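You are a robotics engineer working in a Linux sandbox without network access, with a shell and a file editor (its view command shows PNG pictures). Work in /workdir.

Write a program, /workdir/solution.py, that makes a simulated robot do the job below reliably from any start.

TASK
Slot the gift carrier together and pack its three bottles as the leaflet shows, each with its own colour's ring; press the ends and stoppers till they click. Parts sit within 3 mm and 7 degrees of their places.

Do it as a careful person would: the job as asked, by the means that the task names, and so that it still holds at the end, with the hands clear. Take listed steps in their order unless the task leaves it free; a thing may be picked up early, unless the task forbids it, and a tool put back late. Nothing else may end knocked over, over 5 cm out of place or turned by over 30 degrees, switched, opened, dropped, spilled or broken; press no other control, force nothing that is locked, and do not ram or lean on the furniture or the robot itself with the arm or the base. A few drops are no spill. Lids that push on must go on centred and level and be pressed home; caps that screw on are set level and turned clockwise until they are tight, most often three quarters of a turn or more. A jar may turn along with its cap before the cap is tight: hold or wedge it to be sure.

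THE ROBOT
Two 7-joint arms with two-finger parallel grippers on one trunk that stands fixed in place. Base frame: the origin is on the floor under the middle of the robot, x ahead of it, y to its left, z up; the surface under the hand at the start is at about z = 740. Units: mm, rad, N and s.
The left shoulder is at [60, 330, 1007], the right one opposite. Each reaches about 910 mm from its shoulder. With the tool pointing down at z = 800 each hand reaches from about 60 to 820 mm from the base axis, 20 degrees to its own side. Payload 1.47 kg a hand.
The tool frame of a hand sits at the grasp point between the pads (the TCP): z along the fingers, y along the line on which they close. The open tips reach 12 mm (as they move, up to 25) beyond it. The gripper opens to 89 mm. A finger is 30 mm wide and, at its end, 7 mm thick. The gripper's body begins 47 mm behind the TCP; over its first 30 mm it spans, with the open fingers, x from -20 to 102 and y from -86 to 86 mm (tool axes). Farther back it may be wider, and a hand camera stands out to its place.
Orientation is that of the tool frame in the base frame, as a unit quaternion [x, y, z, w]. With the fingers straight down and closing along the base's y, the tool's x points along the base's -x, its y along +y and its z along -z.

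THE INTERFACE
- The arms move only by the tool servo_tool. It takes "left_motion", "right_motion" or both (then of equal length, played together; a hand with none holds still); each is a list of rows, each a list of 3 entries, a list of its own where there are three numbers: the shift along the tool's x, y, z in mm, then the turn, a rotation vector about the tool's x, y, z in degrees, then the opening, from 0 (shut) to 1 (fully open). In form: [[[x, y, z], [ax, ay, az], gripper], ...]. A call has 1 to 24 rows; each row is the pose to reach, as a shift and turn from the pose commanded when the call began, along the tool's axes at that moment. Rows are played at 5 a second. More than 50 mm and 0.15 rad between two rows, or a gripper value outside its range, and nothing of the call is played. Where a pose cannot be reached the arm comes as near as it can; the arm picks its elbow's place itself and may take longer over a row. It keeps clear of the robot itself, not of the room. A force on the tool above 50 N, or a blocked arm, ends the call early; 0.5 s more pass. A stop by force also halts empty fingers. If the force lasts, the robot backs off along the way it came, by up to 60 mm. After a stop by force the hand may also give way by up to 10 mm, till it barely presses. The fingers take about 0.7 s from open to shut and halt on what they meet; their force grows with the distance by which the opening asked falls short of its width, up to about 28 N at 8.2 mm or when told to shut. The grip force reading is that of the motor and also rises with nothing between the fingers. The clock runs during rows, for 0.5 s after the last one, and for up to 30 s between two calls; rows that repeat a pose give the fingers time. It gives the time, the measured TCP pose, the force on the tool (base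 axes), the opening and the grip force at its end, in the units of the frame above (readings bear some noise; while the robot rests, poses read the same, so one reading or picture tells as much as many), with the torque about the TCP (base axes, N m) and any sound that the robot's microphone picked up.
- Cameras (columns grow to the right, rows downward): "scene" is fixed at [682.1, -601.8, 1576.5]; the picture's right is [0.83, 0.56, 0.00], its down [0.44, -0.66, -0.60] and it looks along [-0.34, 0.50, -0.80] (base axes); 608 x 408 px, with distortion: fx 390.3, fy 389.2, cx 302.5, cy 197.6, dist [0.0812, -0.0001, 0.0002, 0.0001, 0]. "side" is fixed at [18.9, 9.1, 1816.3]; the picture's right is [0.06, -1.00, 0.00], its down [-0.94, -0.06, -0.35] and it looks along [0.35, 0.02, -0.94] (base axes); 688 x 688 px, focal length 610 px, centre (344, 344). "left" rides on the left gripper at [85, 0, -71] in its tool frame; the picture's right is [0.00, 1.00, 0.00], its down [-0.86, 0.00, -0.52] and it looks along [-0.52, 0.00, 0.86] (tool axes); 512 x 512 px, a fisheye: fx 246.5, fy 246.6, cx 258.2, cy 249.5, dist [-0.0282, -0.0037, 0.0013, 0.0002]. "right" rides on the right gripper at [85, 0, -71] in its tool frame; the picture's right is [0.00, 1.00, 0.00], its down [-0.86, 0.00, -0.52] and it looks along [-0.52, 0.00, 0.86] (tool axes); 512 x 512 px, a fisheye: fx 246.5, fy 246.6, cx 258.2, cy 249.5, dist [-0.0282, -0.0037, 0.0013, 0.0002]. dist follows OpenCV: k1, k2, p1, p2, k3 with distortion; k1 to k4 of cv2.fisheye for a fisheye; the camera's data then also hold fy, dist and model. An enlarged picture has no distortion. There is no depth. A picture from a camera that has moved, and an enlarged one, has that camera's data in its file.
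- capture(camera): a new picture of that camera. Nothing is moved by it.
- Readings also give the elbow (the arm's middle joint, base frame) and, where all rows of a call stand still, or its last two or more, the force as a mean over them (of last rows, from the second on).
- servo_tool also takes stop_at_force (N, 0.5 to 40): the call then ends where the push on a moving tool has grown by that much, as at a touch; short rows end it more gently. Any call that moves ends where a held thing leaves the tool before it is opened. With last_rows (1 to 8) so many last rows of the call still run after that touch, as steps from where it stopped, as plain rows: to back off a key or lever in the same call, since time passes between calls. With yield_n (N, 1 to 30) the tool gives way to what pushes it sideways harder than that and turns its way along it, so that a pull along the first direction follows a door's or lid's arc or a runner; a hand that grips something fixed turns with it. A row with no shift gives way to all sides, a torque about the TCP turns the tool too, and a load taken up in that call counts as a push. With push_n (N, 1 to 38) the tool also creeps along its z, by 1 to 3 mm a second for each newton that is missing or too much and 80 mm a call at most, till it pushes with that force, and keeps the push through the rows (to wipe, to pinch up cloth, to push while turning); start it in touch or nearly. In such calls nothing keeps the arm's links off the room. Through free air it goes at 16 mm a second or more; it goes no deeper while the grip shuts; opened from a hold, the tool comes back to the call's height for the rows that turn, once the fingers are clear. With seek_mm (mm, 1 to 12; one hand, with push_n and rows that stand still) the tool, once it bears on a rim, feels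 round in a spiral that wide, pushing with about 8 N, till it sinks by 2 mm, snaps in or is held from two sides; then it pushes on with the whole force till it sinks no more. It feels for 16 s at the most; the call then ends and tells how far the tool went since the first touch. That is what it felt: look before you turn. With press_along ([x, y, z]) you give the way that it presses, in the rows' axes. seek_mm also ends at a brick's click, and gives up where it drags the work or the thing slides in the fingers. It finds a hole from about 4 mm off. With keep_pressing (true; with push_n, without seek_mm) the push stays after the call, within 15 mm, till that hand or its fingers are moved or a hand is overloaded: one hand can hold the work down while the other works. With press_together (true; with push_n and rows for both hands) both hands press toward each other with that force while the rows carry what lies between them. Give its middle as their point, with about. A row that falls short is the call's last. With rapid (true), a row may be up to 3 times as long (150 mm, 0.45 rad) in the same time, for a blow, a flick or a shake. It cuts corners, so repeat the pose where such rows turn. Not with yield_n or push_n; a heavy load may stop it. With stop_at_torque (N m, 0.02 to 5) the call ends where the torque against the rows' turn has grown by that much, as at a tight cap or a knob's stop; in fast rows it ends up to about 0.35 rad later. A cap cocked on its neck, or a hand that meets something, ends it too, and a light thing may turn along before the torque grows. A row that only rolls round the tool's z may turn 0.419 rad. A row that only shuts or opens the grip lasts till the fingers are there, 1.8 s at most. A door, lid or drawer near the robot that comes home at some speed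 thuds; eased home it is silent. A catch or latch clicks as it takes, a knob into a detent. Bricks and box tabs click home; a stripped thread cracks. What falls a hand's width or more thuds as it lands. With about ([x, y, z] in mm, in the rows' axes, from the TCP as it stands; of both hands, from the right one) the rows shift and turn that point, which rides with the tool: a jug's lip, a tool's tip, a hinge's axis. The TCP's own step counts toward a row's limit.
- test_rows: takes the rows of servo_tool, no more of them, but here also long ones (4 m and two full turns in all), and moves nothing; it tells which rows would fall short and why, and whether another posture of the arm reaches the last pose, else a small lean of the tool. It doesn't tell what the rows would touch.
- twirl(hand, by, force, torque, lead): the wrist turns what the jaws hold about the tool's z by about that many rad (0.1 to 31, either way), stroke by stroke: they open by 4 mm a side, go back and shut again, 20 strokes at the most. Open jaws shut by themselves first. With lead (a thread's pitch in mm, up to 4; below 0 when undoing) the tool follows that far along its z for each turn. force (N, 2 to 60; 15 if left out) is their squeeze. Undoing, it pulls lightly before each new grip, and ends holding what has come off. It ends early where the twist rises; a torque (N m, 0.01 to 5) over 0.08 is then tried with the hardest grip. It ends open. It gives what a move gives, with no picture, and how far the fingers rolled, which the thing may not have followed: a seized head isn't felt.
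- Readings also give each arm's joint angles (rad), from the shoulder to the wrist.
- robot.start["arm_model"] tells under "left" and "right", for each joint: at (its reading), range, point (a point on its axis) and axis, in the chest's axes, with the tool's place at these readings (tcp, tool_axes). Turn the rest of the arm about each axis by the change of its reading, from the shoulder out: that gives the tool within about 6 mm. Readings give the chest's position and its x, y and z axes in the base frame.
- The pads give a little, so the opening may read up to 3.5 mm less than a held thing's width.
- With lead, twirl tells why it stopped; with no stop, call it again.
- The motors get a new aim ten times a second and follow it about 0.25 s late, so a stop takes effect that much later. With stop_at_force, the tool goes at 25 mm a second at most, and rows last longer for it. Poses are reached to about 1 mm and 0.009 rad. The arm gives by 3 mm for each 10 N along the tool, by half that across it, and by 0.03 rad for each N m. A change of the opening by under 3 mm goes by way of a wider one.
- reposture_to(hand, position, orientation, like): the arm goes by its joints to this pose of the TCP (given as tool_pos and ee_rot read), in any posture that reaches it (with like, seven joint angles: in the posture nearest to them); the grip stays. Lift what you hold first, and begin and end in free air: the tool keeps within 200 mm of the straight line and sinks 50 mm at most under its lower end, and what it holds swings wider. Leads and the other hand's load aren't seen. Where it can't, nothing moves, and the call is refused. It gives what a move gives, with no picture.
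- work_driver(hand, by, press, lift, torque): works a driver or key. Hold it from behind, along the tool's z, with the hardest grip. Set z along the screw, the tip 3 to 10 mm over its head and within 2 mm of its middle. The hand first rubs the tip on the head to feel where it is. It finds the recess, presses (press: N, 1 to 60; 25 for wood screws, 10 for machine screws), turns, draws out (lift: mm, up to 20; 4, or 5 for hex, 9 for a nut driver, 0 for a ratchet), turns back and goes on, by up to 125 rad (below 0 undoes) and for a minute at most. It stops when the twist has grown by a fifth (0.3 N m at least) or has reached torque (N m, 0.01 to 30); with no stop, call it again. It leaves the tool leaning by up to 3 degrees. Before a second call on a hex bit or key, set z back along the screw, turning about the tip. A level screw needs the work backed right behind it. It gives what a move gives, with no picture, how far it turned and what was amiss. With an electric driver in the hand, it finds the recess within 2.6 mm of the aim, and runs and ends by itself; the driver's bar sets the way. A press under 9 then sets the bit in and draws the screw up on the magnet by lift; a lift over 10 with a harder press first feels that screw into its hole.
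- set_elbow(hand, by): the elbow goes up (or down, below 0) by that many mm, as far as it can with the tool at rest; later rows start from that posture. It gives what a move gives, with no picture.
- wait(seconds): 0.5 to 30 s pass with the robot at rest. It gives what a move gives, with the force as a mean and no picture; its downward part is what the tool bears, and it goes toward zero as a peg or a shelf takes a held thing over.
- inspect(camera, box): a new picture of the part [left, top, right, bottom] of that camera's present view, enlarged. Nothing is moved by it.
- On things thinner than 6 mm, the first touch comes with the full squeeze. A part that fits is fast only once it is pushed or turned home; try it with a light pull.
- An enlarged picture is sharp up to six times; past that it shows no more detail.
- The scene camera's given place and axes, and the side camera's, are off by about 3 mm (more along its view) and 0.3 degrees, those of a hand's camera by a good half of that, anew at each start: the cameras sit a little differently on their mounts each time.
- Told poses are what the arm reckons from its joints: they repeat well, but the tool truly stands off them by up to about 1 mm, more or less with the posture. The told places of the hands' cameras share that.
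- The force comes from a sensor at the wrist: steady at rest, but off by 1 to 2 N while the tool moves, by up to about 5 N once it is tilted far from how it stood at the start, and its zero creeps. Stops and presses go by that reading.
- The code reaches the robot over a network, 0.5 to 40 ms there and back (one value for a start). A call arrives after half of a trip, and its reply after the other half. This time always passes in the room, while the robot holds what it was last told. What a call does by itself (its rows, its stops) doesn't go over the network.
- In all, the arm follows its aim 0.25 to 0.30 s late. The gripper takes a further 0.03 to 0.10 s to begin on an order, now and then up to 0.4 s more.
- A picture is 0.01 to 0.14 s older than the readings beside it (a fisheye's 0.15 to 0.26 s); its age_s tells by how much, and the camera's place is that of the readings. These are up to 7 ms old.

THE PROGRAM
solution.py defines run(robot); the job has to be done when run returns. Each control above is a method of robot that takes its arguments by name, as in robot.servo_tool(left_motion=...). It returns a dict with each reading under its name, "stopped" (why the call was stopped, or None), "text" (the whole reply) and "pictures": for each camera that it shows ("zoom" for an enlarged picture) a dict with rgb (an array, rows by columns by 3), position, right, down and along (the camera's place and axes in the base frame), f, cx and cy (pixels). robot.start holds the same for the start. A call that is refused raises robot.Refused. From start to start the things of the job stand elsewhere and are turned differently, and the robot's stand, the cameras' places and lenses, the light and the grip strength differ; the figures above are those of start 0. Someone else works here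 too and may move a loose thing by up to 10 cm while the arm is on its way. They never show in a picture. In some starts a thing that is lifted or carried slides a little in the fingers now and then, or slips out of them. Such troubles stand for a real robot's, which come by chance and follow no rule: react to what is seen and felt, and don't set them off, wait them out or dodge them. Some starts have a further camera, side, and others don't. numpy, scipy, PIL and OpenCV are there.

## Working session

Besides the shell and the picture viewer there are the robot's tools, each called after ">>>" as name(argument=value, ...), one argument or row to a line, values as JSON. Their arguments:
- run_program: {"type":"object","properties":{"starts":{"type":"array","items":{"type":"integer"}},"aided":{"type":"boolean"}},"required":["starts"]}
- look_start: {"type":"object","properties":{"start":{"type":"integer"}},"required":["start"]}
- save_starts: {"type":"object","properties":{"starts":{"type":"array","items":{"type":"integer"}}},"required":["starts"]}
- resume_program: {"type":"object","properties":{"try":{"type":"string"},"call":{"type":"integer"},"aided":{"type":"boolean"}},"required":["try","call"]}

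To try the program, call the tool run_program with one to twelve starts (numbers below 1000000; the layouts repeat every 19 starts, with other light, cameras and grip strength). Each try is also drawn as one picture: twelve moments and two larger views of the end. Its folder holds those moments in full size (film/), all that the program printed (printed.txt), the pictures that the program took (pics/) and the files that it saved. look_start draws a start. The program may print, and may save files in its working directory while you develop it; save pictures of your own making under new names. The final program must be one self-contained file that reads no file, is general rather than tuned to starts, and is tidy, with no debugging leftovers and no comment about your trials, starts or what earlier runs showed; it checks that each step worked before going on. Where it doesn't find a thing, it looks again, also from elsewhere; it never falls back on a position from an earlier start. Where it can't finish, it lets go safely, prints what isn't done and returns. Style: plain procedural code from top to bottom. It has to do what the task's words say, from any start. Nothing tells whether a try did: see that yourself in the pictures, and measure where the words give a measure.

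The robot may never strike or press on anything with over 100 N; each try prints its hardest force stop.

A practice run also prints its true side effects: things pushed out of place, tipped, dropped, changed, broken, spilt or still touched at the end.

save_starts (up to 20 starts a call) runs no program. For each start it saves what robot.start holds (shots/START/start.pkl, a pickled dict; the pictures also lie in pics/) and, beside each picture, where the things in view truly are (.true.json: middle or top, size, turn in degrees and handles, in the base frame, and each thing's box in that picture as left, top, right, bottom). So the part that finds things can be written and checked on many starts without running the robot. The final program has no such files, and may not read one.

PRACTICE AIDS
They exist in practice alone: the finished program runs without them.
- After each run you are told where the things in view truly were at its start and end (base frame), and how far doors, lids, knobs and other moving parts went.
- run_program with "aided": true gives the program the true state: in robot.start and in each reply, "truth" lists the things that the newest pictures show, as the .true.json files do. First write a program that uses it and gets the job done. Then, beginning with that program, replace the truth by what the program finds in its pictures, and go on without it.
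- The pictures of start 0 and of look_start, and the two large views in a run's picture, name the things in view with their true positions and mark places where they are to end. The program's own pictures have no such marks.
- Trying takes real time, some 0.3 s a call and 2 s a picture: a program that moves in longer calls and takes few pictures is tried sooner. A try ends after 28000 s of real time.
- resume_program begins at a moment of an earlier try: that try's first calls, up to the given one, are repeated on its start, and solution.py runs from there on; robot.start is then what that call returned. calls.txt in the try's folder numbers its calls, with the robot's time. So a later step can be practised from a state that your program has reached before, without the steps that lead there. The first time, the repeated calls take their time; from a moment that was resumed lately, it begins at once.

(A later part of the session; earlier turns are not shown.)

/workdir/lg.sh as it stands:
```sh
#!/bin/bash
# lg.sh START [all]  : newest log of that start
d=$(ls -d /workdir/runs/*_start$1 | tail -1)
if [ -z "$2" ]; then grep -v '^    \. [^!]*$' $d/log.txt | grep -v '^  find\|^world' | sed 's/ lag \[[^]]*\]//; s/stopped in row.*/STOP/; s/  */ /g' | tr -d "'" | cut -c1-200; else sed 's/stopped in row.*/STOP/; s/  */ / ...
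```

>>> run_program(
  starts=[159,156,114,165,147,152,161,164,158],
  aided=true,
)

```text
start 159: the program ran to its end; ended at 521 s after 247 calls; force stops 0; side effects: none; picture: runs/043_start159/film.png
truly, at the start (base frame, mm): carrier floor middle [627.0, 15.0, 748.0], turned -90.0 degrees; carrier side middle [472.0, 317.0, 771.0], turned -97.0 degrees; carrier divider middle [669.0, 296.0, 772.0], turned -97.0 degrees; handle peg middle [601.0, -127.0, 757.0], turned -133.0 degrees; carrier side middle [517.0, 311.0, 771.0], turned -97.0 degrees; carrier divider middle [663.0, 250.0, 772.0], turned -97.0 degrees; handle peg middle [718.0, 5.0, 757.0], turned -23.0 degrees; handle bar middle [608.0, 77.0, 762.0], turned -3.0 degrees; red gift bottle middle [518.0, -14.0, 815.0], turned 116.0 degrees; red neck ring middle [566.0, -462.0, 746.0], turned -105.0 degrees; yellow gift bottle middle [680.0, -365.0, 821.0], turned -90.0 degrees; yellow neck ring middle [728.0, -444.0, 746.0], turned 179.0 degrees; blue gift bottle middle [664.0, -245.0, 821.0], turned 42.0 degrees; blue neck ring middle [467.0, -108.0, 746.0], turned 121.0 degrees; carrier end middle [681.0, 391.0, 853.0], turned -97.0 degrees; carrier end middle [675.0, 343.0, 853.0], turned -97.0 degrees
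truly, at the end (base frame, mm): carrier floor middle [627.0, 15.0, 748.0], turned -90.0 degrees; carrier side middle [472.0, 317.0, 771.0], turned -97.0 degrees; carrier divider middle [669.0, 296.0, 772.0], turned -97.0 degrees; handle peg middle [628.0, 124.0, 943.0], turned 115.0 degrees; carrier side middle [517.0, 311.0, 771.0], turned -97.0 degrees; carrier divider middle [663.0, 250.0, 772.0], turned -97.0 degrees; handle peg middle [723.0, 10.0, 757.0], turned -56.0 degrees; handle bar middle [627.0, 18.0, 938.0], turned 90.0 degrees; red gift bottle middle [518.0, -14.0, 815.0], turned 116.0 degrees; red neck ring middle [566.0, -462.0, 746.0], turned -105.0 degrees; yellow gift bottle middle [680.0, -365.0, 821.0], turned -90.0 degrees; yellow neck ring middle [728.0, -444.0, 746.0], turned 179.0 degrees; blue gift bottle middle [664.0, -245.0, 821.0], turned 42.0 degrees; blue neck ring middle [467.0, -108.0, 746.0], turned 121.0 degrees; carrier end middle [627.0, -79.0, 852.0], turned -90.0 degrees; carrier end middle [628.0, 110.0, 852.0], turned -90.0 degrees
Not done: peg

start 156: the program ran to its end; ended at 697 s after 363 calls; force stops 0; side effects: none; picture: runs/043_start156/film.png
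truly, at the start (base frame, mm): carrier floor middle [438.0, 67.0, 748.0], turned -91.0 degrees; carrier side middle [327.0, 345.0, 771.0], turned -90.0 degrees; carrier divider middle [525.0, 349.0, 772.0], turned -90.0 degrees; handle peg middle [273.0, 451.0, 757.0], turned 22.0 degrees; carrier side middle [372.0, 345.0, 771.0], turned -90.0 degrees; carrier divider middle [525.0, 303.0, 772.0], turned -90.0 degrees; handle peg middle [338.0, 152.0, 757.0], turned -95.0 degrees; handle bar middle [372.0, 191.0, 746.0], turned -179.0 degrees; red gift bottle middle [323.0, 79.0, 815.0], turned -57.0 degrees; red neck ring middle [303.0, -2.0, 746.0], turned 8.0 degrees; yellow gift bottle middle [513.0, -221.0, 821.0], turned 164.0 degrees; yellow neck ring middle [340.0, -434.0, 746.0], turned -27.0 degrees; blue gift bottle middle [412.0, -210.0, 821.0], turned 179.0 degrees; blue neck ring middle [581.0, -45.0, 746.0], turned 105.0 degrees; carrier end middle [525.0, 445.0, 853.0], turned -90.0 degrees; carrier end middle [525.0, 397.0, 853.0], turned -90.0 degrees
truly, at the end (base frame, mm): carrier floor middle [437.0, 66.0, 748.0], turned -91.0 degrees; carrier side middle [327.0, 345.0, 771.0], turned -90.0 degrees; carrier divider middle [525.0, 349.0, 772.0], turned -90.0 degrees; handle peg middle [352.0, 375.0, 752.0], turned -15.0 degrees; carrier side middle [372.0, 345.0, 771.0], turned -90.0 degrees; carrier divider middle [525.0, 303.0, 772.0], turned -90.0 degrees; handle peg middle [440.0, 176.0, 943.0], turned -63.0 degrees; handle bar middle [437.0, 69.0, 938.0], turned -91.0 degrees; red gift bottle middle [323.0, 79.0, 815.0], turned -57.0 degrees; red neck ring middle [303.0, -2.0, 746.0], turned 8.0 degrees; yellow gift bottle middle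 [513.0, -221.0, 821.0], turned 164.0 degrees; yellow neck ring middle [340.0, -434.0, 746.0], turned -27.0 degrees; blue gift bottle middle [412.0, -210.0, 821.0], turned 179.0 degrees; blue neck ring middle [581.0, -45.0, 746.0], turned 105.0 degrees; carrier end middle [435.0, -28.0, 852.0], turned -92.0 degrees; carrier end middle [439.0, 161.0, 852.0], turned -91.0 degrees
Not done: peg

start 114: the program ran to its end; ended at 880 s after 466 calls; force stops 0; side effects: none; picture: runs/043_start114/film.png
truly, at the start (base frame, mm): carrier floor middle [338.0, 83.0, 748.0], turned -81.0 degrees; carrier side middle [279.0, 368.0, 771.0], turned -92.0 degrees; carrier divider middle [477.0, 366.0, 772.0], turned -92.0 degrees; handle peg middle [528.0, 80.0, 757.0], turned 109.0 degrees; carrier side middle [324.0, 366.0, 771.0], turned -92.0 degrees; carrier divider middle [476.0, 320.0, 772.0], turned -92.0 degrees; handle peg middle [230.0, 145.0, 757.0], turned 160.0 degrees; handle bar middle [365.0, 64.0, 762.0], turned 56.0 degrees; red gift bottle middle [383.0, -297.0, 821.0], turned -130.0 degrees; red neck ring middle [381.0, -430.0, 746.0], turned -171.0 degrees; yellow gift bottle middle [480.0, -315.0, 821.0], turned -90.0 degrees; yellow neck ring middle [385.0, -155.0, 752.0], turned -90.0 degrees; blue gift bottle middle [480.0, -155.0, 821.0], turned -90.0 degrees; blue neck ring middle [602.0, -311.0, 746.0], turned 39.0 degrees; carrier end middle [480.0, 462.0, 853.0], turned -92.0 degrees; carrier end middle [479.0, 414.0, 853.0], turned -92.0 degrees
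truly, at the end (base frame, mm): carrier floor middle [338.0, 82.0, 748.0], turned -81.0 degrees; carrier side middle [279.0, 367.0, 771.0], turned -92.0 degrees; carrier divider middle [477.0, 366.0, 772.0], turned -92.0 degrees; handle peg middle [355.0, -22.0, 943.0], turned 162.0 degrees; carrier side middle [324.0, 366.0, 771.0], turned -92.0 degrees; carrier divider middle [476.0, 320.0, 772.0], turned -92.0 degrees; handle peg middle [321.0, 188.0, 943.0], turned 3.0 degrees; handle bar middle [338.0, 84.0, 938.0], turned -81.0 degrees; red gift bottle middle [383.0, -297.0, 821.0], turned -130.0 degrees; red neck ring middle [381.0, -430.0, 746.0], turned -171.0 degrees; yellow gift bottle middle [480.0, -315.0, 821.0], turned -90.0 degrees; yellow neck ring middle [385.0, -155.0, 752.0], turned -90.0 degrees; blue gift bottle middle [480.0, -155.0, 821.0], turned -90.0 degrees; blue neck ring middle [602.0, -311.0, 746.0], turned 39.0 degrees; carrier end middle [353.0, -11.0, 852.0], turned -81.0 degrees; carrier end middle [323.0, 176.0, 852.0], turned -81.0 degrees

start 165: the program ran to its end; ended at 683 s after 354 calls; force stops 0; side effects: none; picture: runs/043_start165/film.png
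truly, at the start (base frame, mm): carrier floor middle [384.0, 53.0, 748.0], turned 33.0 degrees; carrier side middle [327.0, 295.0, 771.0], turned -90.0 degrees; carrier divider middle [525.0, 299.0, 772.0], turned -90.0 degrees; handle peg middle [624.0, 364.0, 757.0], turned -21.0 degrees; carrier side middle [372.0, 295.0, 771.0], turned -90.0 degrees; carrier divider middle [525.0, 253.0, 772.0], turned -90.0 degrees; handle peg middle [422.0, 340.0, 763.0], turned 22.0 degrees; handle bar middle [448.0, 438.0, 746.0], turned -179.0 degrees; red gift bottle middle [435.0, -99.0, 815.0], turned -66.0 degrees; red neck ring middle [667.0, -362.0, 746.0], turned 53.0 degrees; yellow gift bottle middle [569.0, -493.0, 815.0], turned 37.0 degrees; yellow neck ring middle [572.0, -19.0, 746.0], turned 54.0 degrees; blue gift bottle middle [530.0, -205.0, 821.0], turned -90.0 degrees; blue neck ring middle [475.0, -306.0, 752.0], turned -172.0 degrees; carrier end middle [525.0, 395.0, 853.0], turned -90.0 degrees; carrier end middle [525.0, 347.0, 853.0], turned -90.0 degrees
truly, at the end (base frame, mm): carrier floor middle [384.0, 53.0, 748.0], turned 32.0 degrees; carrier side middle [327.0, 295.0, 771.0], turned -90.0 degrees; carrier divider middle [525.0, 299.0, 772.0], turned -90.0 degrees; handle peg middle [294.0, -3.0, 943.0], turned 149.0 degrees; carrier side middle [372.0, 295.0, 771.0], turned -90.0 degrees; carrier divider middle [525.0, 253.0, 772.0], turned -90.0 degrees; handle peg middle [475.0, 110.0, 943.0], turned 59.0 degrees; handle bar middle [385.0, 53.0, 938.0], turned -148.0 degrees; red gift bottle middle [435.0, -99.0, 815.0], turned -66.0 degrees; red neck ring middle [667.0, -362.0, 746.0], turned 53.0 degrees; yellow gift bottle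 middle [569.0, -493.0, 815.0], turned 37.0 degrees; yellow neck ring middle [572.0, -19.0, 746.0], turned 54.0 degrees; blue gift bottle middle [530.0, -205.0, 821.0], turned -90.0 degrees; blue neck ring middle [475.0, -306.0, 752.0], turned -172.0 degrees; carrier end middle [304.0, 2.0, 852.0], turned -148.0 degrees; carrier end middle [464.0, 103.0, 852.0], turned -148.0 degrees

start 147: the program ran to its end; ended at 552 s after 267 calls; force stops 0; side effects: none; picture: runs/043_start147/film.png
truly, at the start (base frame, mm): carrier floor middle [533.0, 41.0, 748.0], turned 6.0 degrees; carrier side middle [414.0, 260.0, 771.0], turned -87.0 degrees; carrier divider middle [612.0, 274.0, 772.0], turned -87.0 degrees; handle peg middle [808.0, 203.0, 757.0], turned 16.0 degrees; carrier side middle [459.0, 262.0, 771.0], turned -87.0 degrees; carrier divider middle [614.0, 228.0, 772.0], turned -87.0 degrees; handle peg middle [443.0, -62.0, 757.0], turned -29.0 degrees; handle bar middle [514.0, 265.0, 762.0], turned -87.0 degrees; red gift bottle middle [630.0, -335.0, 821.0], turned -90.0 degrees; red neck ring middle [497.0, -513.0, 746.0], turned -134.0 degrees; yellow gift bottle middle [536.0, -103.0, 815.0], turned -43.0 degrees; yellow neck ring middle [412.0, -140.0, 746.0], turned -86.0 degrees; blue gift bottle middle [599.0, -254.0, 821.0], turned -32.0 degrees; blue neck ring middle [383.0, -65.0, 746.0], turned -150.0 degrees; carrier end middle [607.0, 370.0, 853.0], turned -87.0 degrees; carrier end middle [610.0, 322.0, 853.0], turned -87.0 degrees
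truly, at the end (base frame, mm): carrier floor middle [534.0, 40.0, 748.0], turned 6.0 degrees; carrier side middle [415.0, 260.0, 771.0], turned -87.0 degrees; carrier divider middle [612.0, 274.0, 772.0], turned -87.0 degrees; handle peg middle [640.0, 53.0, 943.0], turned 17.0 degrees; carrier side middle [460.0, 262.0, 771.0], turned -87.0 degrees; carrier divider middle [614.0, 228.0, 772.0], turned -87.0 degrees; handle peg middle [468.0, -31.0, 746.0], turned -18.0 degrees; handle bar middle [534.0, 41.0, 938.0], turned 6.0 degrees; red gift bottle middle [630.0, -335.0, 821.0], turned -90.0 degrees; red neck ring middle [497.0, -513.0, 746.0], turned -134.0 degrees; yellow gift bottle middle [536.0, -103.0, 815.0], turned -43.0 degrees; yellow neck ring middle [392.0, -149.0, 746.0], turned 154.0 degrees; blue gift bottle middle [599.0, -254.0, 821.0], turned -32.0 degrees; blue neck ring middle [383.0, -65.0, 746.0], turned -150.0 degrees; carrier end middle [628.0, 51.0, 852.0], turned -173.0 degrees; carrier end middle [440.0, 30.0, 852.0], turned -173.0 degrees
Not done: peg

start 152: the program ran to its end; ended at 590 s after 309 calls; force stops 0; side effects: none; picture: runs/043_start152/film.png
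truly, at the start (base frame, mm): carrier floor middle [338.0, 83.0, 748.0], turned -81.0 degrees; carrier side middle [279.0, 368.0, 771.0], turned -92.0 degrees; carrier divider middle [477.0, 366.0, 772.0], turned -92.0 degrees; handle peg middle [528.0, 80.0, 757.0], turned 109.0 degrees; carrier side middle [324.0, 366.0, 771.0], turned -92.0 degrees; carrier divider middle [476.0, 320.0, 772.0], turned -92.0 degrees; handle peg middle [230.0, 145.0, 757.0], turned 160.0 degrees; handle bar middle [365.0, 64.0, 762.0], turned 56.0 degrees; red gift bottle middle [383.0, -297.0, 821.0], turned -130.0 degrees; red neck ring middle [381.0, -430.0, 746.0], turned -171.0 degrees; yellow gift bottle middle [480.0, -315.0, 821.0], turned -90.0 degrees; yellow neck ring middle [385.0, -155.0, 752.0], turned -90.0 degrees; blue gift bottle middle [480.0, -155.0, 821.0], turned -90.0 degrees; blue neck ring middle [602.0, -311.0, 746.0], turned 39.0 degrees; carrier end middle [480.0, 462.0, 853.0], turned -92.0 degrees; carrier end middle [479.0, 414.0, 853.0], turned -92.0 degrees
truly, at the end (base frame, mm): carrier floor middle [337.0, 82.0, 748.0], turned -80.0 degrees; carrier side middle [279.0, 368.0, 771.0], turned -92.0 degrees; carrier divider middle [477.0, 366.0, 772.0], turned -92.0 degrees; handle peg middle [356.0, -24.0, 943.0], turned -96.0 degrees; carrier side middle [324.0, 366.0, 771.0], turned -92.0 degrees; carrier divider middle [476.0, 320.0, 772.0], turned -92.0 degrees; handle peg middle [319.0, 186.0, 943.0], turned -2.0 degrees; handle bar middle [337.0, 81.0, 938.0], turned -80.0 degrees; red gift bottle middle [383.0, -297.0, 821.0], turned -130.0 degrees; red neck ring middle [381.0, -430.0, 746.0], turned -171.0 degrees; yellow gift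 bottle middle [480.0, -315.0, 821.0], turned -90.0 degrees; yellow neck ring middle [385.0, -155.0, 752.0], turned -90.0 degrees; blue gift bottle middle [480.0, -155.0, 821.0], turned -90.0 degrees; blue neck ring middle [602.0, -311.0, 746.0], turned 39.0 degrees; carrier end middle [353.0, -11.0, 852.0], turned -80.0 degrees; carrier end middle [321.0, 175.0, 852.0], turned -80.0 degrees

start 161: the program ran to its end; ended at 1057 s after 477 calls; force stops 0; side effects: none; picture: runs/043_start161/film.png
truly, at the start (base frame, mm): carrier floor middle [392.0, -123.0, 748.0], turned -175.0 degrees; carrier side middle [327.0, 245.0, 771.0], turned -90.0 degrees; carrier divider middle [525.0, 249.0, 772.0], turned -90.0 degrees; handle peg middle [564.0, -44.0, 757.0], turned 159.0 degrees; carrier side middle [372.0, 245.0, 771.0], turned -90.0 degrees; carrier divider middle [525.0, 203.0, 772.0], turned -90.0 degrees; handle peg middle [569.0, -6.0, 757.0], turned -91.0 degrees; handle bar middle [580.0, 413.0, 746.0], turned -21.0 degrees; red gift bottle middle [530.0, -335.0, 821.0], turned -90.0 degrees; red neck ring middle [426.0, -491.0, 746.0], turned 144.0 degrees; yellow gift bottle middle [530.0, -415.0, 821.0], turned -90.0 degrees; yellow neck ring middle [461.0, -359.0, 752.0], turned 77.0 degrees; blue gift bottle middle [530.0, -255.0, 821.0], turned -90.0 degrees; blue neck ring middle [658.0, -351.0, 746.0], turned -101.0 degrees; carrier end middle [525.0, 345.0, 853.0], turned -90.0 degrees; carrier end middle [525.0, 297.0, 853.0], turned -90.0 degrees
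truly, at the end (base frame, mm): carrier floor middle [487.0, -117.0, 748.0], turned -175.0 degrees; carrier side middle [327.0, 245.0, 771.0], turned -90.0 degrees; carrier divider middle [525.0, 249.0, 772.0], turned -90.0 degrees; handle peg middle [593.0, -109.0, 943.0], turned -128.0 degrees; carrier side middle [372.0, 245.0, 771.0], turned -90.0 degrees; carrier divider middle [525.0, 203.0, 772.0], turned -90.0 degrees; handle peg middle [411.0, -71.0, 746.0], turned -86.0 degrees; handle bar middle [487.0, -118.0, 938.0], turned -175.0 degrees; red gift bottle middle [530.0, -335.0, 821.0], turned -90.0 degrees; red neck ring middle [426.0, -491.0, 746.0], turned 144.0 degrees; yellow gift bottle middle [530.0, -415.0, 821.0], turned -90.0 degrees; yellow neck ring middle [461.0, -359.0, 752.0], turned 77.0 degrees; blue gift bottle middle [530.0, -255.0, 821.0], turned -90.0 degrees; blue neck ring middle [658.0, -351.0, 746.0], turned -101.0 degrees; carrier end middle [582.0, -109.0, 852.0], turned -175.0 degrees; carrier end middle [393.0, -125.0, 852.0], turned -175.0 degrees
Not done: peg

start 164: the program ran to its end; ended at 544 s after 296 calls; force stops 0; side effects: none; picture: runs/043_start164/film.png
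truly, at the start (base frame, mm): carrier floor middle [410.0, -111.0, 748.0], turned 139.0 degrees; carrier side middle [375.0, 191.0, 771.0], turned -83.0 degrees; carrier divider middle [571.0, 220.0, 772.0], turned -83.0 degrees; handle peg middle [520.0, 135.0, 763.0], turned -52.0 degrees; carrier side middle [420.0, 197.0, 771.0], turned -83.0 degrees; carrier divider middle [577.0, 175.0, 772.0], turned -83.0 degrees; handle peg middle [490.0, 105.0, 763.0], turned -81.0 degrees; handle bar middle [423.0, -4.0, 746.0], turned 166.0 degrees; red gift bottle middle [580.0, -385.0, 821.0], turned -90.0 degrees; red neck ring middle [425.0, -587.0, 746.0], turned 118.0 degrees; yellow gift bottle middle [580.0, -465.0, 821.0], turned -90.0 degrees; yellow neck ring middle [757.0, -473.0, 746.0], turned -32.0 degrees; blue gift bottle middle [580.0, -305.0, 821.0], turned -90.0 degrees; blue neck ring middle [508.0, -367.0, 752.0], turned 90.0 degrees; carrier end middle [559.0, 316.0, 853.0], turned -83.0 degrees; carrier end middle [565.0, 268.0, 853.0], turned -83.0 degrees
truly, at the end (base frame, mm): carrier floor middle [410.0, -111.0, 748.0], turned 139.0 degrees; carrier side middle [375.0, 191.0, 771.0], turned -83.0 degrees; carrier divider middle [571.0, 220.0, 772.0], turned -83.0 degrees; handle peg middle [330.0, -42.0, 943.0], turned -136.0 degrees; carrier side middle [420.0, 197.0, 771.0], turned -83.0 degrees; carrier divider middle [577.0, 175.0, 772.0], turned -83.0 degrees; handle peg middle [491.0, -181.0, 943.0], turned 39.0 degrees; handle bar middle [411.0, -111.0, 938.0], turned 139.0 degrees; red gift bottle middle [580.0, -385.0, 821.0], turned -90.0 degrees; red neck ring middle [425.0, -587.0, 746.0], turned 118.0 degrees; yellow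 gift bottle middle [580.0, -465.0, 821.0], turned -90.0 degrees; yellow neck ring middle [757.0, -473.0, 746.0], turned -32.0 degrees; blue gift bottle middle [580.0, -305.0, 821.0], turned -90.0 degrees; blue neck ring middle [508.0, -367.0, 752.0], turned 90.0 degrees; carrier end middle [339.0, -49.0, 852.0], turned 139.0 degrees; carrier end middle [482.0, -173.0, 852.0], turned 139.0 degrees

start 158: the program ran to its end; ended at 558 s after 284 calls; force stops 0; side effects: none; picture: runs/043_start158/film.png
truly, at the start (base frame, mm): carrier floor middle [595.0, -95.0, 748.0], turned -90.0 degrees; carrier side middle [477.0, 195.0, 771.0], turned -90.0 degrees; carrier divider middle [675.0, 199.0, 772.0], turned -90.0 degrees; handle peg middle [717.0, -129.0, 757.0], turned -73.0 degrees; carrier side middle [522.0, 195.0, 771.0], turned -90.0 degrees; carrier divider middle [675.0, 153.0, 772.0], turned -90.0 degrees; handle peg middle [440.0, -83.0, 757.0], turned 124.0 degrees; handle bar middle [516.0, -52.0, 746.0], turned 73.0 degrees; red gift bottle middle [571.0, -328.0, 821.0], turned -98.0 degrees; red neck ring middle [559.0, -564.0, 746.0], turned 75.0 degrees; yellow gift bottle middle [680.0, -465.0, 821.0], turned -90.0 degrees; yellow neck ring middle [706.0, -213.0, 746.0], turned 150.0 degrees; blue gift bottle middle [680.0, -305.0, 821.0], turned -90.0 degrees; blue neck ring middle [463.0, -203.0, 746.0], turned 62.0 degrees; carrier end middle [675.0, 295.0, 853.0], turned -90.0 degrees; carrier end middle [675.0, 247.0, 853.0], turned -90.0 degrees
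truly, at the end (base frame, mm): carrier floor middle [595.0, -95.0, 748.0], turned -90.0 degrees; carrier side middle [477.0, 195.0, 771.0], turned -90.0 degrees; carrier divider middle [675.0, 199.0, 772.0], turned -90.0 degrees; handle peg middle [594.0, 12.0, 943.0], turned 11.0 degrees; carrier side middle [522.0, 195.0, 771.0], turned -90.0 degrees; carrier divider middle [675.0, 153.0, 772.0], turned -90.0 degrees; handle peg middle [574.0, -112.0, 773.0], turned 118.0 degrees; handle bar middle [595.0, -95.0, 938.0], turned 90.0 degrees; red gift bottle middle [571.0, -328.0, 821.0], turned -98.0 degrees; red neck ring middle [559.0, -564.0, 746.0], turned 75.0 degrees; yellow gift bottle middle [680.0, -465.0, 821.0], turned -90.0 degrees; yellow neck ring middle [706.0, -213.0, 746.0], turned 150.0 degrees; blue gift bottle middle [680.0, -305.0, 821.0], turned -90.0 degrees; blue neck ring middle [463.0, -203.0, 746.0], turned 62.0 degrees; carrier end middle [595.0, -189.0, 852.0], turned -89.0 degrees; carrier end middle [594.0, 0.0, 852.0], turned -90.0 degrees
Not done: peg
```

```bash
cd /workdir && for s in 159 156 114 165 147 152 161 164 158; do echo "== $s"; ./lg.sh $s | sed -n '/OFFSET/,$p' | grep "OFFSET\|DRAW\|DROPPED\|FOUND\|FREEING\|PUSH\|STEP\|ASIDE\|feel\|EXC\|SNAG" | sed 's/truth.*//; s/ turn .* cost/ c/; s/HELPER.*/HELPER/' | cut -c1-110 | awk '/feel/{n++; next} {if(n)printf " (%d feels)", n; n=0; printf "\n%s", $0}' | uniq | head -19; echo; done
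```

```text
== 159

OFFSET 2.599999999999999
STEP green peg [106.6 0. ] right tilt 27 at [ 9. 0. 30.] c 16.4 564
DROPPED peg 2 [718. 1. 878.]
FOUND peg [(720.0,6.3,741.0)err [-0. 0.3 0.5]] 
STEP green peg [106.6 0. ] right tilt 27 at [ 9. 0. 30.] c 16.6 645
STEP green peg [106.6 0. ] left tilt -27 at [-9. 0. 30.] c 17.9 648 (1 feels)
STEP green peg [-106.6 0. ] right tilt 27 at [ 9. 0. 30.] c 12.9 699
DROPPED peg 4 [721. 3. 937.]
FOUND peg [(723.0,8.4,740.0)err [ 0. -1.6 -0.5]] 
STEP green peg [-106.6 0. ] right tilt 14 at [ 7. 0. 26.] c 16.9 778
STEP green peg [-106.6 0. ] right tilt 14 at [ 7. 0. 26.] c 16.9 781
STEP green peg [-106.6 0. ] right tilt 38 at [ 8. 0. 32.] c 18.1 784
STEP green peg [-106.6 0. ] right tilt 38 at [ 8. 0. 32.] c 18.1 787
STEP green peg [-106.6 0. ] right tilt 14 at [ 7. 0. 26.] c 19.9 790
STEP green peg [-106.6 0. ] right tilt 50 at [ 6. 0. 34.] c 20.2 793
STEP green peg [-106.6 0. ] right tilt 50 at [ 6. 0. 34.] c 20.2 796

== 156

OFFSET 2.600000000000001
STEP green peg [106.6 0. ] left tilt 0 at [ 0. 0. 23.] c 6.2 579
DROPPED peg 10 [383. 360. 960.]
FOUND peg [] 
STEP green peg [106.6 0. ] left tilt 0 at [ 0. 0. 23.] c 6.4 710 (1 feels)
FOUND peg [(377.1,222.5,760.4,L90.9)err [ 16.3 -166.4 8.1] tilt 90] 
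FREEING peg (377.1,222.5,760.4,L90.9) True
PUSH peg (377.1,222.5,760.4,L90.9) [-70.88 -37.09 0. ] left [398.06 215.91 783.63] [ 0.11 -0.21 -0.97]
FOUND peg [] 

== 114

OFFSET 2.6
STEP green peg [106.6 0. ] left tilt 0 at [ 0. 0. 23.] c 5.8 564
DROPPED peg 7 [497. 98. 962.]
FOUND peg [(536.4,75.0,746.5,L90.0)err [-0.3 -0.6 -0.5] tilt 91] 
STEP green peg [106.6 0. ] left tilt 0 at [ 0. 0. 23.] c 6.7 619 (1 feels)
STEP green peg [-106.6 0. ] right tilt 0 at [ 0. 0. 23.] c 2.5 shown [470. 70. 945.] 661
DROPPED peg 3 [452. 36. 998.]
FOUND peg [(510.6,-25.1,746.9,L90.8)err [-1. -1. 0.7] tilt 90] 
SNAG peg (510.6,-25.1,746.9,L90.8)
ASIDE stopper (478.6,-21.7,737.5) [483.36 50.31 740. ] left tilt 0 at [ 0. 0. 14.] c 5.3 (1 feels)
STEP green peg [-106.6 0. ] left tilt 0 at [ 0. 0. 23.] c 2.6 shown [470. 0. 982.] 813 (1 feels)
STEP green peg [-106.6 0. ] left tilt 0 at [ 0. 0. 23.] c 2.6 shown [470. 0. 982.] 875 (1 feels)
STEP green peg [-106.6 0. ] left tilt 14 at [ 7. 0. 26.] c 2.6 shown [470. 0. 982.] 934 (1 feels)
STEP green peg [-106.6 0. ] left tilt 14 at [ 7. 0. 26.] c 2.6 shown [470. 0. 982.] 991 (1 feels)
STEP green peg [-106.6 0. ] left tilt -14 at [-7. 0. 26.] c 2.6 shown [470. 0. 982.] 1048
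 DRAW 2.7

== 165

OFFSET -2.6
STEP green peg [106.6 0. ] left tilt 0 at [ 0. 0. 23.] c 5.9 576
DROPPED peg 5 [623. 366. 964.]
FOUND peg [(654.1,376.0,746.5,L90.0)err [ 0.4 -0.2 0.5] tilt 90] 
STEP green peg [106.6 0. ] left tilt 0 at [ 0. 0. 23.] c 6.6 631
 DRAW 2.7 (1 feels)
STEP green peg [-106.6 0. ] right tilt 0 at [ 0. 0. 23.] c 3.1 shown [ 390. 70. 1018.] 675
DROPPED peg 9 [ 341. 24. 1046.]
FOUND peg [(451.0,-220.4,752.5,L90.0)err [-0.6 1.5 0.5] tilt 90] 
SNAG peg (451.0,-220.4,752.5,L90.0)
ASIDE stopper (413.9,-199.4,747.0) [488.97 -51.97 740. ] right tilt 0 at [ 0. 0. 14.] c 5.4 (1 feels)
STEP green peg [-106.6 0. ] right tilt 0 at [ 0. 0. 23.] c 5.7 shown [ 390. 70. 1018.] 825

== 147

OFFSET -2.6
STEP green peg [106.6 0. ] left tilt 14 at [ 7. 0. 26.] c 9.0 497
DROPPED peg 6 [471. -52. 966.]
FOUND peg [(457.8,-150.7,746.5,L90.0)err [ 0.6 -0.4 0.5] tilt 90] 
SNAG peg (457.8,-150.7,746.5,L90.0)
ASIDE ring (412.3,-140.3,739.7) [ 392.79 -149.3 740. ] right tilt 0 at [0. 0. 2.] c 6.0 (1 feels)
STEP green peg [106.6 0. ] left tilt 14 at [ 7. 0. 26.] c 9.8 593
 DRAW 2.2 (1 feels)
STEP green peg [-106.6 0. ] left tilt 0 at [ 0. 0. 23.] c 8.6 shown [470. -70. 945.] 641
DROPPED peg 9 [ 442. -6. 1026.]
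FOUND peg [(473.3,-15.7,746.5,L90.0)err [ 0.5 -0.5 0.5] tilt 90] 
SNAG peg (473.3,-15.7,746.5,L90.0)
FREEING peg (473.3,-15.7,746.5,L90.0) False

== 152

OFFSET 2.6
STEP green peg [106.6 0. ] left tilt 0 at [ 0. 0. 23.] c 5.8 520
DROPPED peg 7 [497. 97. 963.]
FOUND peg [(542.8,71.3,746.5,L90.0)err [0.5 0.8 0.5] tilt 90] 
STEP green peg [106.6 0. ] left tilt 0 at [ 0. 0. 23.] c 6.8 576 (1 feels)
STEP green peg [-106.6 0. ] right tilt 0 at [ 0. 0. 23.] c 3.4 shown [470. 0. 960.] 621
DROPPED peg 2 [ 461. -20. 1009.]
FOUND peg [(505.8,-57.2,746.5,L90.0)err [-0.1 0.4 0.5] tilt 90] 
STEP green peg [-106.6 0. ] left tilt 0 at [ 0. 0. 23.] c 5.2 shown [ 390. 0. 1009.] 724
 DRAW 2.3

== 161

OFFSET -2.599999999999999
STEP green peg [106.6 0. ] right tilt 0 at [ 0. 0. 23.] c 6.0 977
DROPPED peg 6 [574. -14. 963.]
FOUND peg [(616.1,-9.7,749.1,L89.9)err [0.6 0.8 3.1] tilt 90] 
SNAG peg (616.1,-9.7,749.1,L89.9)
STEP green peg [106.6 0. ] right tilt 38 at [ 8. 0. 32.] c 19.9 1027
 DRAW 3.5 (1 feels)
FREEING peg (616.1,-9.7,749.1,L89.9) True
PUSH peg (616.1,-9.7,749.1,L89.9) [-10.47 17.04 0. ] left [611.57 -29.74 774.22] [ 0.24 -0.39 -0.89]
FOUND peg [(616.5,-10.4,749.6,L92.3)err [1. 0.2 2.9] tilt 90] 
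SNAG peg (616.5,-10.4,749.6,L92.3)
FREEING peg (616.5,-10.4,749.6,L92.3) True
PUSH peg (616.5,-10.4,749.6,L92.3) [-18.14 29.93 0. ] left [611.91 -30.41 774.56] [ 0.24 -0.39 -0.89]
FOUND peg [(616.4,-10.2,746.5,L90.0)err [0.9 0.5 0.5] tilt 90] 
SNAG peg (616.4,-10.2,746.5,L90.0)
FREEING peg (616.4,-10.2,746.5,L90.0) True
PUSH peg (616.4,-10.2,746.5,L90.0) [-30.64 16.92 0. ] left [614.49 -18.6 772.91] [ 0.67 -0.37 -0.64]
FOUND peg [(616.1,-10.7,746.5,L90.0)err [0.6 0. 0.5] tilt 90] 

== 164

OFFSET -2.6
STEP green peg [106.6 0. ] right tilt 0 at [ 0. 0. 23.] c 6.8 536
DROPPED peg 11 [394. 27. 963.]
FOUND peg [(424.9,32.0,746.5,L90.0)err [ 0.9 -0.2 -0.5] tilt 91] 
STEP green peg [106.6 0. ] left tilt 0 at [ 0. 0. 23.] c 6.9 582
 DRAW 2.6 (1 feels)
STEP green peg [-106.6 0. ] right tilt 0 at [ 0. 0. 23.] c 8.5 shown [470. 0. 945.] 628
DROPPED peg 4 [ 485. -72. 1002.]
FOUND peg [(557.5,-124.8,746.5,L90.0)err [ 1.1 -1.2 0.5] tilt 90] 
STEP green peg [-106.6 0. ] right tilt 0 at [ 0. 0. 23.] c 6.5 shown [470. 0. 945.] 705

== 158

OFFSET -2.599999999999999
STEP green peg [106.6 0. ] left tilt 0 at [ 0. 0. 23.] c 6.8 497
DROPPED peg 7 [462. -72. 961.]
FOUND peg [(456.5,-77.5,746.5,L90.0)err [ 0.4 -0.5 0.5] tilt 90] 
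STEP green peg [106.6 0. ] right tilt 14 at [ 7. 0. 26.] c 8.1 547
 DRAW 2.3 (1 feels)
STEP green peg [-106.6 0. ] left tilt 27 at [ 9. 0. 30.] c 2.4 shown [470. 0. 945.] 587
DROPPED peg 5 [ 549. -109. 1012.]
FOUND peg [] 
FOUND peg [(574.8,-113.2,739.6)err [ 0.8 -1.2 -16.9] tilt 180] 
FREEING peg (574.8,-113.2,739.6) False
```

```bash
cd /workdir && ./lg.sh 159 all | sed -n '/STEP green peg \[-106.6 0. \] right tilt 14 at \[ 7. 0. 26.\] .* 778/,$p' | head -8 | cut -c1-150; echo; ./lg.sh 114 all | sed -n '/ 813$/,/ 875$/p' | sed 's/ lag \[[^]]*\]//' | cut -c1-150; echo;  ./lg.sh 161 all | sed -n '/^FREEING/,$p' | sed 's/ lag \[[^]]*\]//' | grep -A9 "^PUSH" | head -44 | cut -c1-150
```

```text
STEP green peg [-106.6 0. ] right tilt 14 at [ 7. 0. 26.] turn 0 open 29.0 drop 11.5 cost 16.9 778
 NO ROUTE right [723.79 8.35 815.14]
STEP green peg [-106.6 0. ] right tilt 14 at [ 7. 0. 26.] turn 0 open 29.0 drop 11.5 cost 16.9 781
 NO ROUTE right [723.79 8.35 815.14]
STEP green peg [-106.6 0. ] right tilt 38 at [ 8. 0. 32.] turn 90 open 29.0 drop 9.0 cost 18.1 784
 NO ROUTE right [723.03 0.88 813.58]
STEP green peg [-106.6 0. ] right tilt 38 at [ 8. 0. 32.] turn 90 open 29.0 drop 9.0 cost 18.1 787
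 NO ROUTE right [723.03 0.88 813.58]

STEP green peg [-106.6 0. ] left tilt 0 at [ 0. 0. 23.] turn 135 open 29.0 drop 11.5 cost 8.1 HELPER right tilt 0 at [ 0. -4. -1.] turn 0 open 22.0 dr
 . 568 l n20 [ 340.7 431.7 1129.3] F [-0.1 0. -0.2] w 34.7 g 0.1
 . 573 r n18 [510.4 -24.8 941.2] F [-0.4 -0.5 -0.1] w 22.4 g 0.1
 see v75 peg 1 met 0.91 share 0.69 (510.8,-25.2,745.5,L90.6) [-0.1 -1.4 -0.1 -0.2 -0.9 0. ] err [-0.6 -1.1 -0.6] tilt 90
 . 576 r n8 [510.8 -25.1 793.3] F [-0.5 0.2 0. ] w 22.4 g 0.0
 see v76 peg 1 met 0.92 share 0.64 (510.9,-25.3,745.1,L90.4) [-0.1 -0.5 -0.1 -0.1 -0.2 0. ] err [-0.4 -1.1 -1.1] tilt 90
 . 578 r n5 force=7 [511.7 -26.2 767.1] F [-0.6 -0.2 0.1] w 22.4 g 0.0
 . 579 r n4 [511.7 -26.2 767.1] F [-0.6 -0.4 0. ] w 5.9 g 23.7
 . 581 r n7 force=20 [511.1 -25.6 795.1] F [-0.6 -0.3 0. ] w 5.9 g 23.3
 . 585 r n15 [ 469.7 -250.1 982.2] F [-0.5 -0.4 0.1] w 5.9 g 23.2
 . 589 r n15 [470.5 -0.4 982.1] F [-1.1 -0.2 -0.5] w 5.9 g 23.8
 . 592 l n15 [ 470.3 20.2 1056.9] F [-0.5 -0.1 -0.3] w 28.8 g 0.1
 see v78 peg 1 met 0.79 share 0.29 (470.3,21.4,983.2,L0.4) [ 0.3 -1.2 0. -0.2 0.1 0. ] err [ 0.2 0.3 -1.3] tilt 2
 . 596 l n16 [ 340.8 431.4 1129. ] F [-0.4 -0.2 -0.2] w 28.8 g 0.1
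 . 600 r n14 [ 470.3 -249.9 982.3] F [-0.4 -0.3 -0.2] w 5.9 g 23.3
 . 603 r n10 [510.8 -26.2 942. ] F [-0.2 -0.6 0. ] w 5.9 g 23.4
 . 609 r n24 force=8 [511.2 -26. 822.2] F [-0.5 -0.5 0. ] w 5.9 g 23.5
 . 610 r n6 force=8 [510.7 -26.5 801.9] F [-0.7 -0.3 -0.1] w 5.9 g 23.2
 held v79 peg [0.93 0.88 0.89 0.37 0.85] [-0.1 0.2 0.2 -0. 0. 0.1] err [-0.6 -1.3 -0.8] tilt 88
 . 612 r n3 [511.6 -27.1 781.7] F [-0.5 -0.3 0. ] w 5.9 g 23.4
 . 613 r n2 [510.5 -25.2 781.6] F [-0.5 -0.3 0.2] w 5.9 g 22.8
 . 614 r n2 [511.1 -26.3 781.5] F [-0.6 -0.2 0. ] w 5.9 g 23.4
 . 615 r n5 force=4.0 [510.6 -26.3 773. ] F [-0.5 0. 0.3] w 5.9 g 23.3
 feel [0. 0.] [ 0.35 -0.01 5.26]
 . 618 r n10 force=2.5 [510.6 -26.4 766.9] F [ 0.1 -0.4 0.1] w 5.9 g 23.2 ! STOP
 . 619 r n4 [510.6 -26.4 766.9] F [ 0.1 -0.4 0. ] w 12.9 g 0.0
 . 620 r n3 [510.4 -26.4 791.3] F [-0.6 -0.4 -0.3] w 12.9 g 0.0
 see v80 peg 1 met 0.97 share 0.79 (510.0,-25.5,745.3,L89.9) [ 0.6 -1.2 0.1 -0.1 0.2 0. ] err [-1.3 -1.4 -0.6] tilt 90
STEP green peg [-106.6 0. ] left tilt 0 at [ 0. 0. 23.] turn 135 open 29.0 drop 11.5 cost 8.1 HELPER right tilt 0 at [ 0. -4. -1.] turn 0 open 22.0 dr

PUSH bar (263.3,450.5,829.5,109.1,L126.8) [ 41.58 -36. 0. ] left [223.68 486.93 814.51] [-0.18 0.16 -0.97]
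 . 404 r n11 [ 339.6 -449.7 1130. ] F [ 0. 0.2 -0.1] w 88.8 g 0.0
 NO ROUTE left [223.68 486.93 904.51]
FREEING bar (263.3,450.5,829.5,109.1,L126.8) True
PUSH bar (263.3,450.5,829.5,109.1,L126.8) [ 54.01 -10.38 0. ] left [227.91 456.4 834.67] [ 0. 0. -1.]
 . 410 l n10 [228.3 456.3 939.2] F [-1.1 0.8 -0.7] w 0.0 g 16.6
 elbow left 52 [-142.0, 244.0, 1208.1]
 . 412 l n3 [227.9 456.8 924. ] F [-1.2 0.8 -0.6] w 0.0 g 16.1
 see v55 bar 1 met 0.34 share 0.00 (264.3,450.9,828.1,102.9,L122.9) [ 1. 0.2 1.5 -2.4 -3.1 3.4] err [ -4. 572. 68.8] tilt 19
 . 416 l n12 [ 340.1 359.8 1130. ] F [-0.7 0.5 -0.1] w 0.0 g 16.5
 . 420 r n15 [ 482.3 -27.1 1105.1] F [-0.2 -0.2 0. ] w 88.8 g 0.2
 . 422 r n8 [ 482.2 -207.1 1105. ] F [ 0.2 0.2 -0.1] w 88.8 g 0.1
 CARRIER [0.63 0.36 0.63 0.34 0.18 0.15 0.13] (488.2,-117.2,740.0,4.9)
 . 426 r n11 [ 340.1 -450.3 1130.1] F [-0.1 0.1 0. ] w 88.8 g 0.0
--
PUSH peg (616.1,-9.7,749.1,L89.9) [-10.47 17.04 0. ] left [611.57 -29.74 774.22] [ 0.24 -0.39 -0.89]
 . 700 r n15 [ 340.3 -450.4 1130.3] F [0.2 0.3 0. ] w 19.5 g 0.0
 . 705 l n17 [611.4 -30.7 985.7] F [-1. 1.1 -0.4] w 0.0 g 17.2
 . 707 l n7 [611.3 -29.8 865. ] F [-0.9 0.8 -0.3] w 0.0 g 17.7
 see v96 peg 1 met 0.00 share 0.00 (616.1,-9.7,749.1,L89.9) [-0. 0. 0. 0. -0. 0.] err [0.6 0.8 3.1] tilt 90
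 . 712 l n22 [ 339.6 360.3 1130. ] F [-0.6 0.7 -0.4] w 0.0 g 16.8
 . 716 r n15 [ 481.8 -28.1 1105. ] F [0.2 0.4 0. ] w 88.5 g 0.1
 . 719 r n8 [ 481.5 -207.9 1105.3] F [0.5 0.1 0.1] w 88.5 g 0.1
 CARRIER [0.66 0.66 0.44 0.43 0.19 0.16 0.27] (487.9,-117.2,740.4,5.0)
 . 723 r n11 [ 340.1 -450.4 1130.3] F [0.1 0.6 0. ] w 88.5 g 0.0
--
PUSH peg (616.5,-10.4,749.6,L92.3) [-18.14 29.93 0. ] left [611.91 -30.41 774.56] [ 0.24 -0.39 -0.89]
 . 742 r n15 [ 340. -450.6 1130.3] F [ 0. 0.3 -0.2] w 88.5 g 0.0
 . 746 l n17 [611.3 -30.9 984.1] F [-0.8 0.5 -0.2] w 0.0 g 18.3
 . 748 l n7 [611.9 -29.7 865.1] F [-0.9 0.8 -0.3] w 0.0 g 18.6
 see v101 peg 1 met 0.00 share 0.00 (616.5,-10.4,749.6,L92.3) [-0. -0. 0. 0. 0. -0.] err [1. 0.2 2.9] tilt 90
 . 753 l n22 [ 340.7 360.2 1130. ] F [-1.1 0.9 -0.2] w 0.0 g 18.5
 . 757 r n15 [ 482. -26.7 1104.7] F [0. 0.4 0. ] w 88.5 g 0.0
 . 759 r n8 [ 481.6 -207.6 1105.2] F [ 0.1 0.4 -0.2] w 88.5 g 0.0
 CARRIER [0.66 0.66 0.44 0.34 0.18 0.16 0.16] (487.8,-117.4,740.4,5.0)
 . 763 r n11 [ 340.6 -450.1 1130.5] F [ 0.1 0.5 -0.3] w 88.5 g 0.1
--
PUSH peg (616.4,-10.2,746.5,L90.0) [-30.64 16.92 0. ] left [614.49 -18.6 772.91] [ 0.67 -0.37 -0.64]
 . 782 r n15 [ 340.2 -449.8 1129.5] F [ 0.3 0.4 -0.2] w 88.5 g 0.0
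 . 786 l n17 [615. -18.2 991.9] F [-1. 0.7 -0.2] w 0.0 g 20.1
 . 788 l n8 [614.5 -18.5 863.5] F [-0.7 1. -0.1] w 0.0 g 20.7
 see v106 peg 1 met 0.00 share 0.00 (616.4,-10.2,746.5,L90.0) [ 0. 0. -0. 0. -0. -0.] err [0.9 0.5 0.5] tilt 90
 . 794 l n22 [ 340.9 360.7 1130.4] F [-0.7 0.6 -0.5] w 0.0 g 20.2
 . 797 r n15 [ 481.7 -27.3 1105.5] F [0.2 0.1 0. ] w 88.5 g 0.0
```

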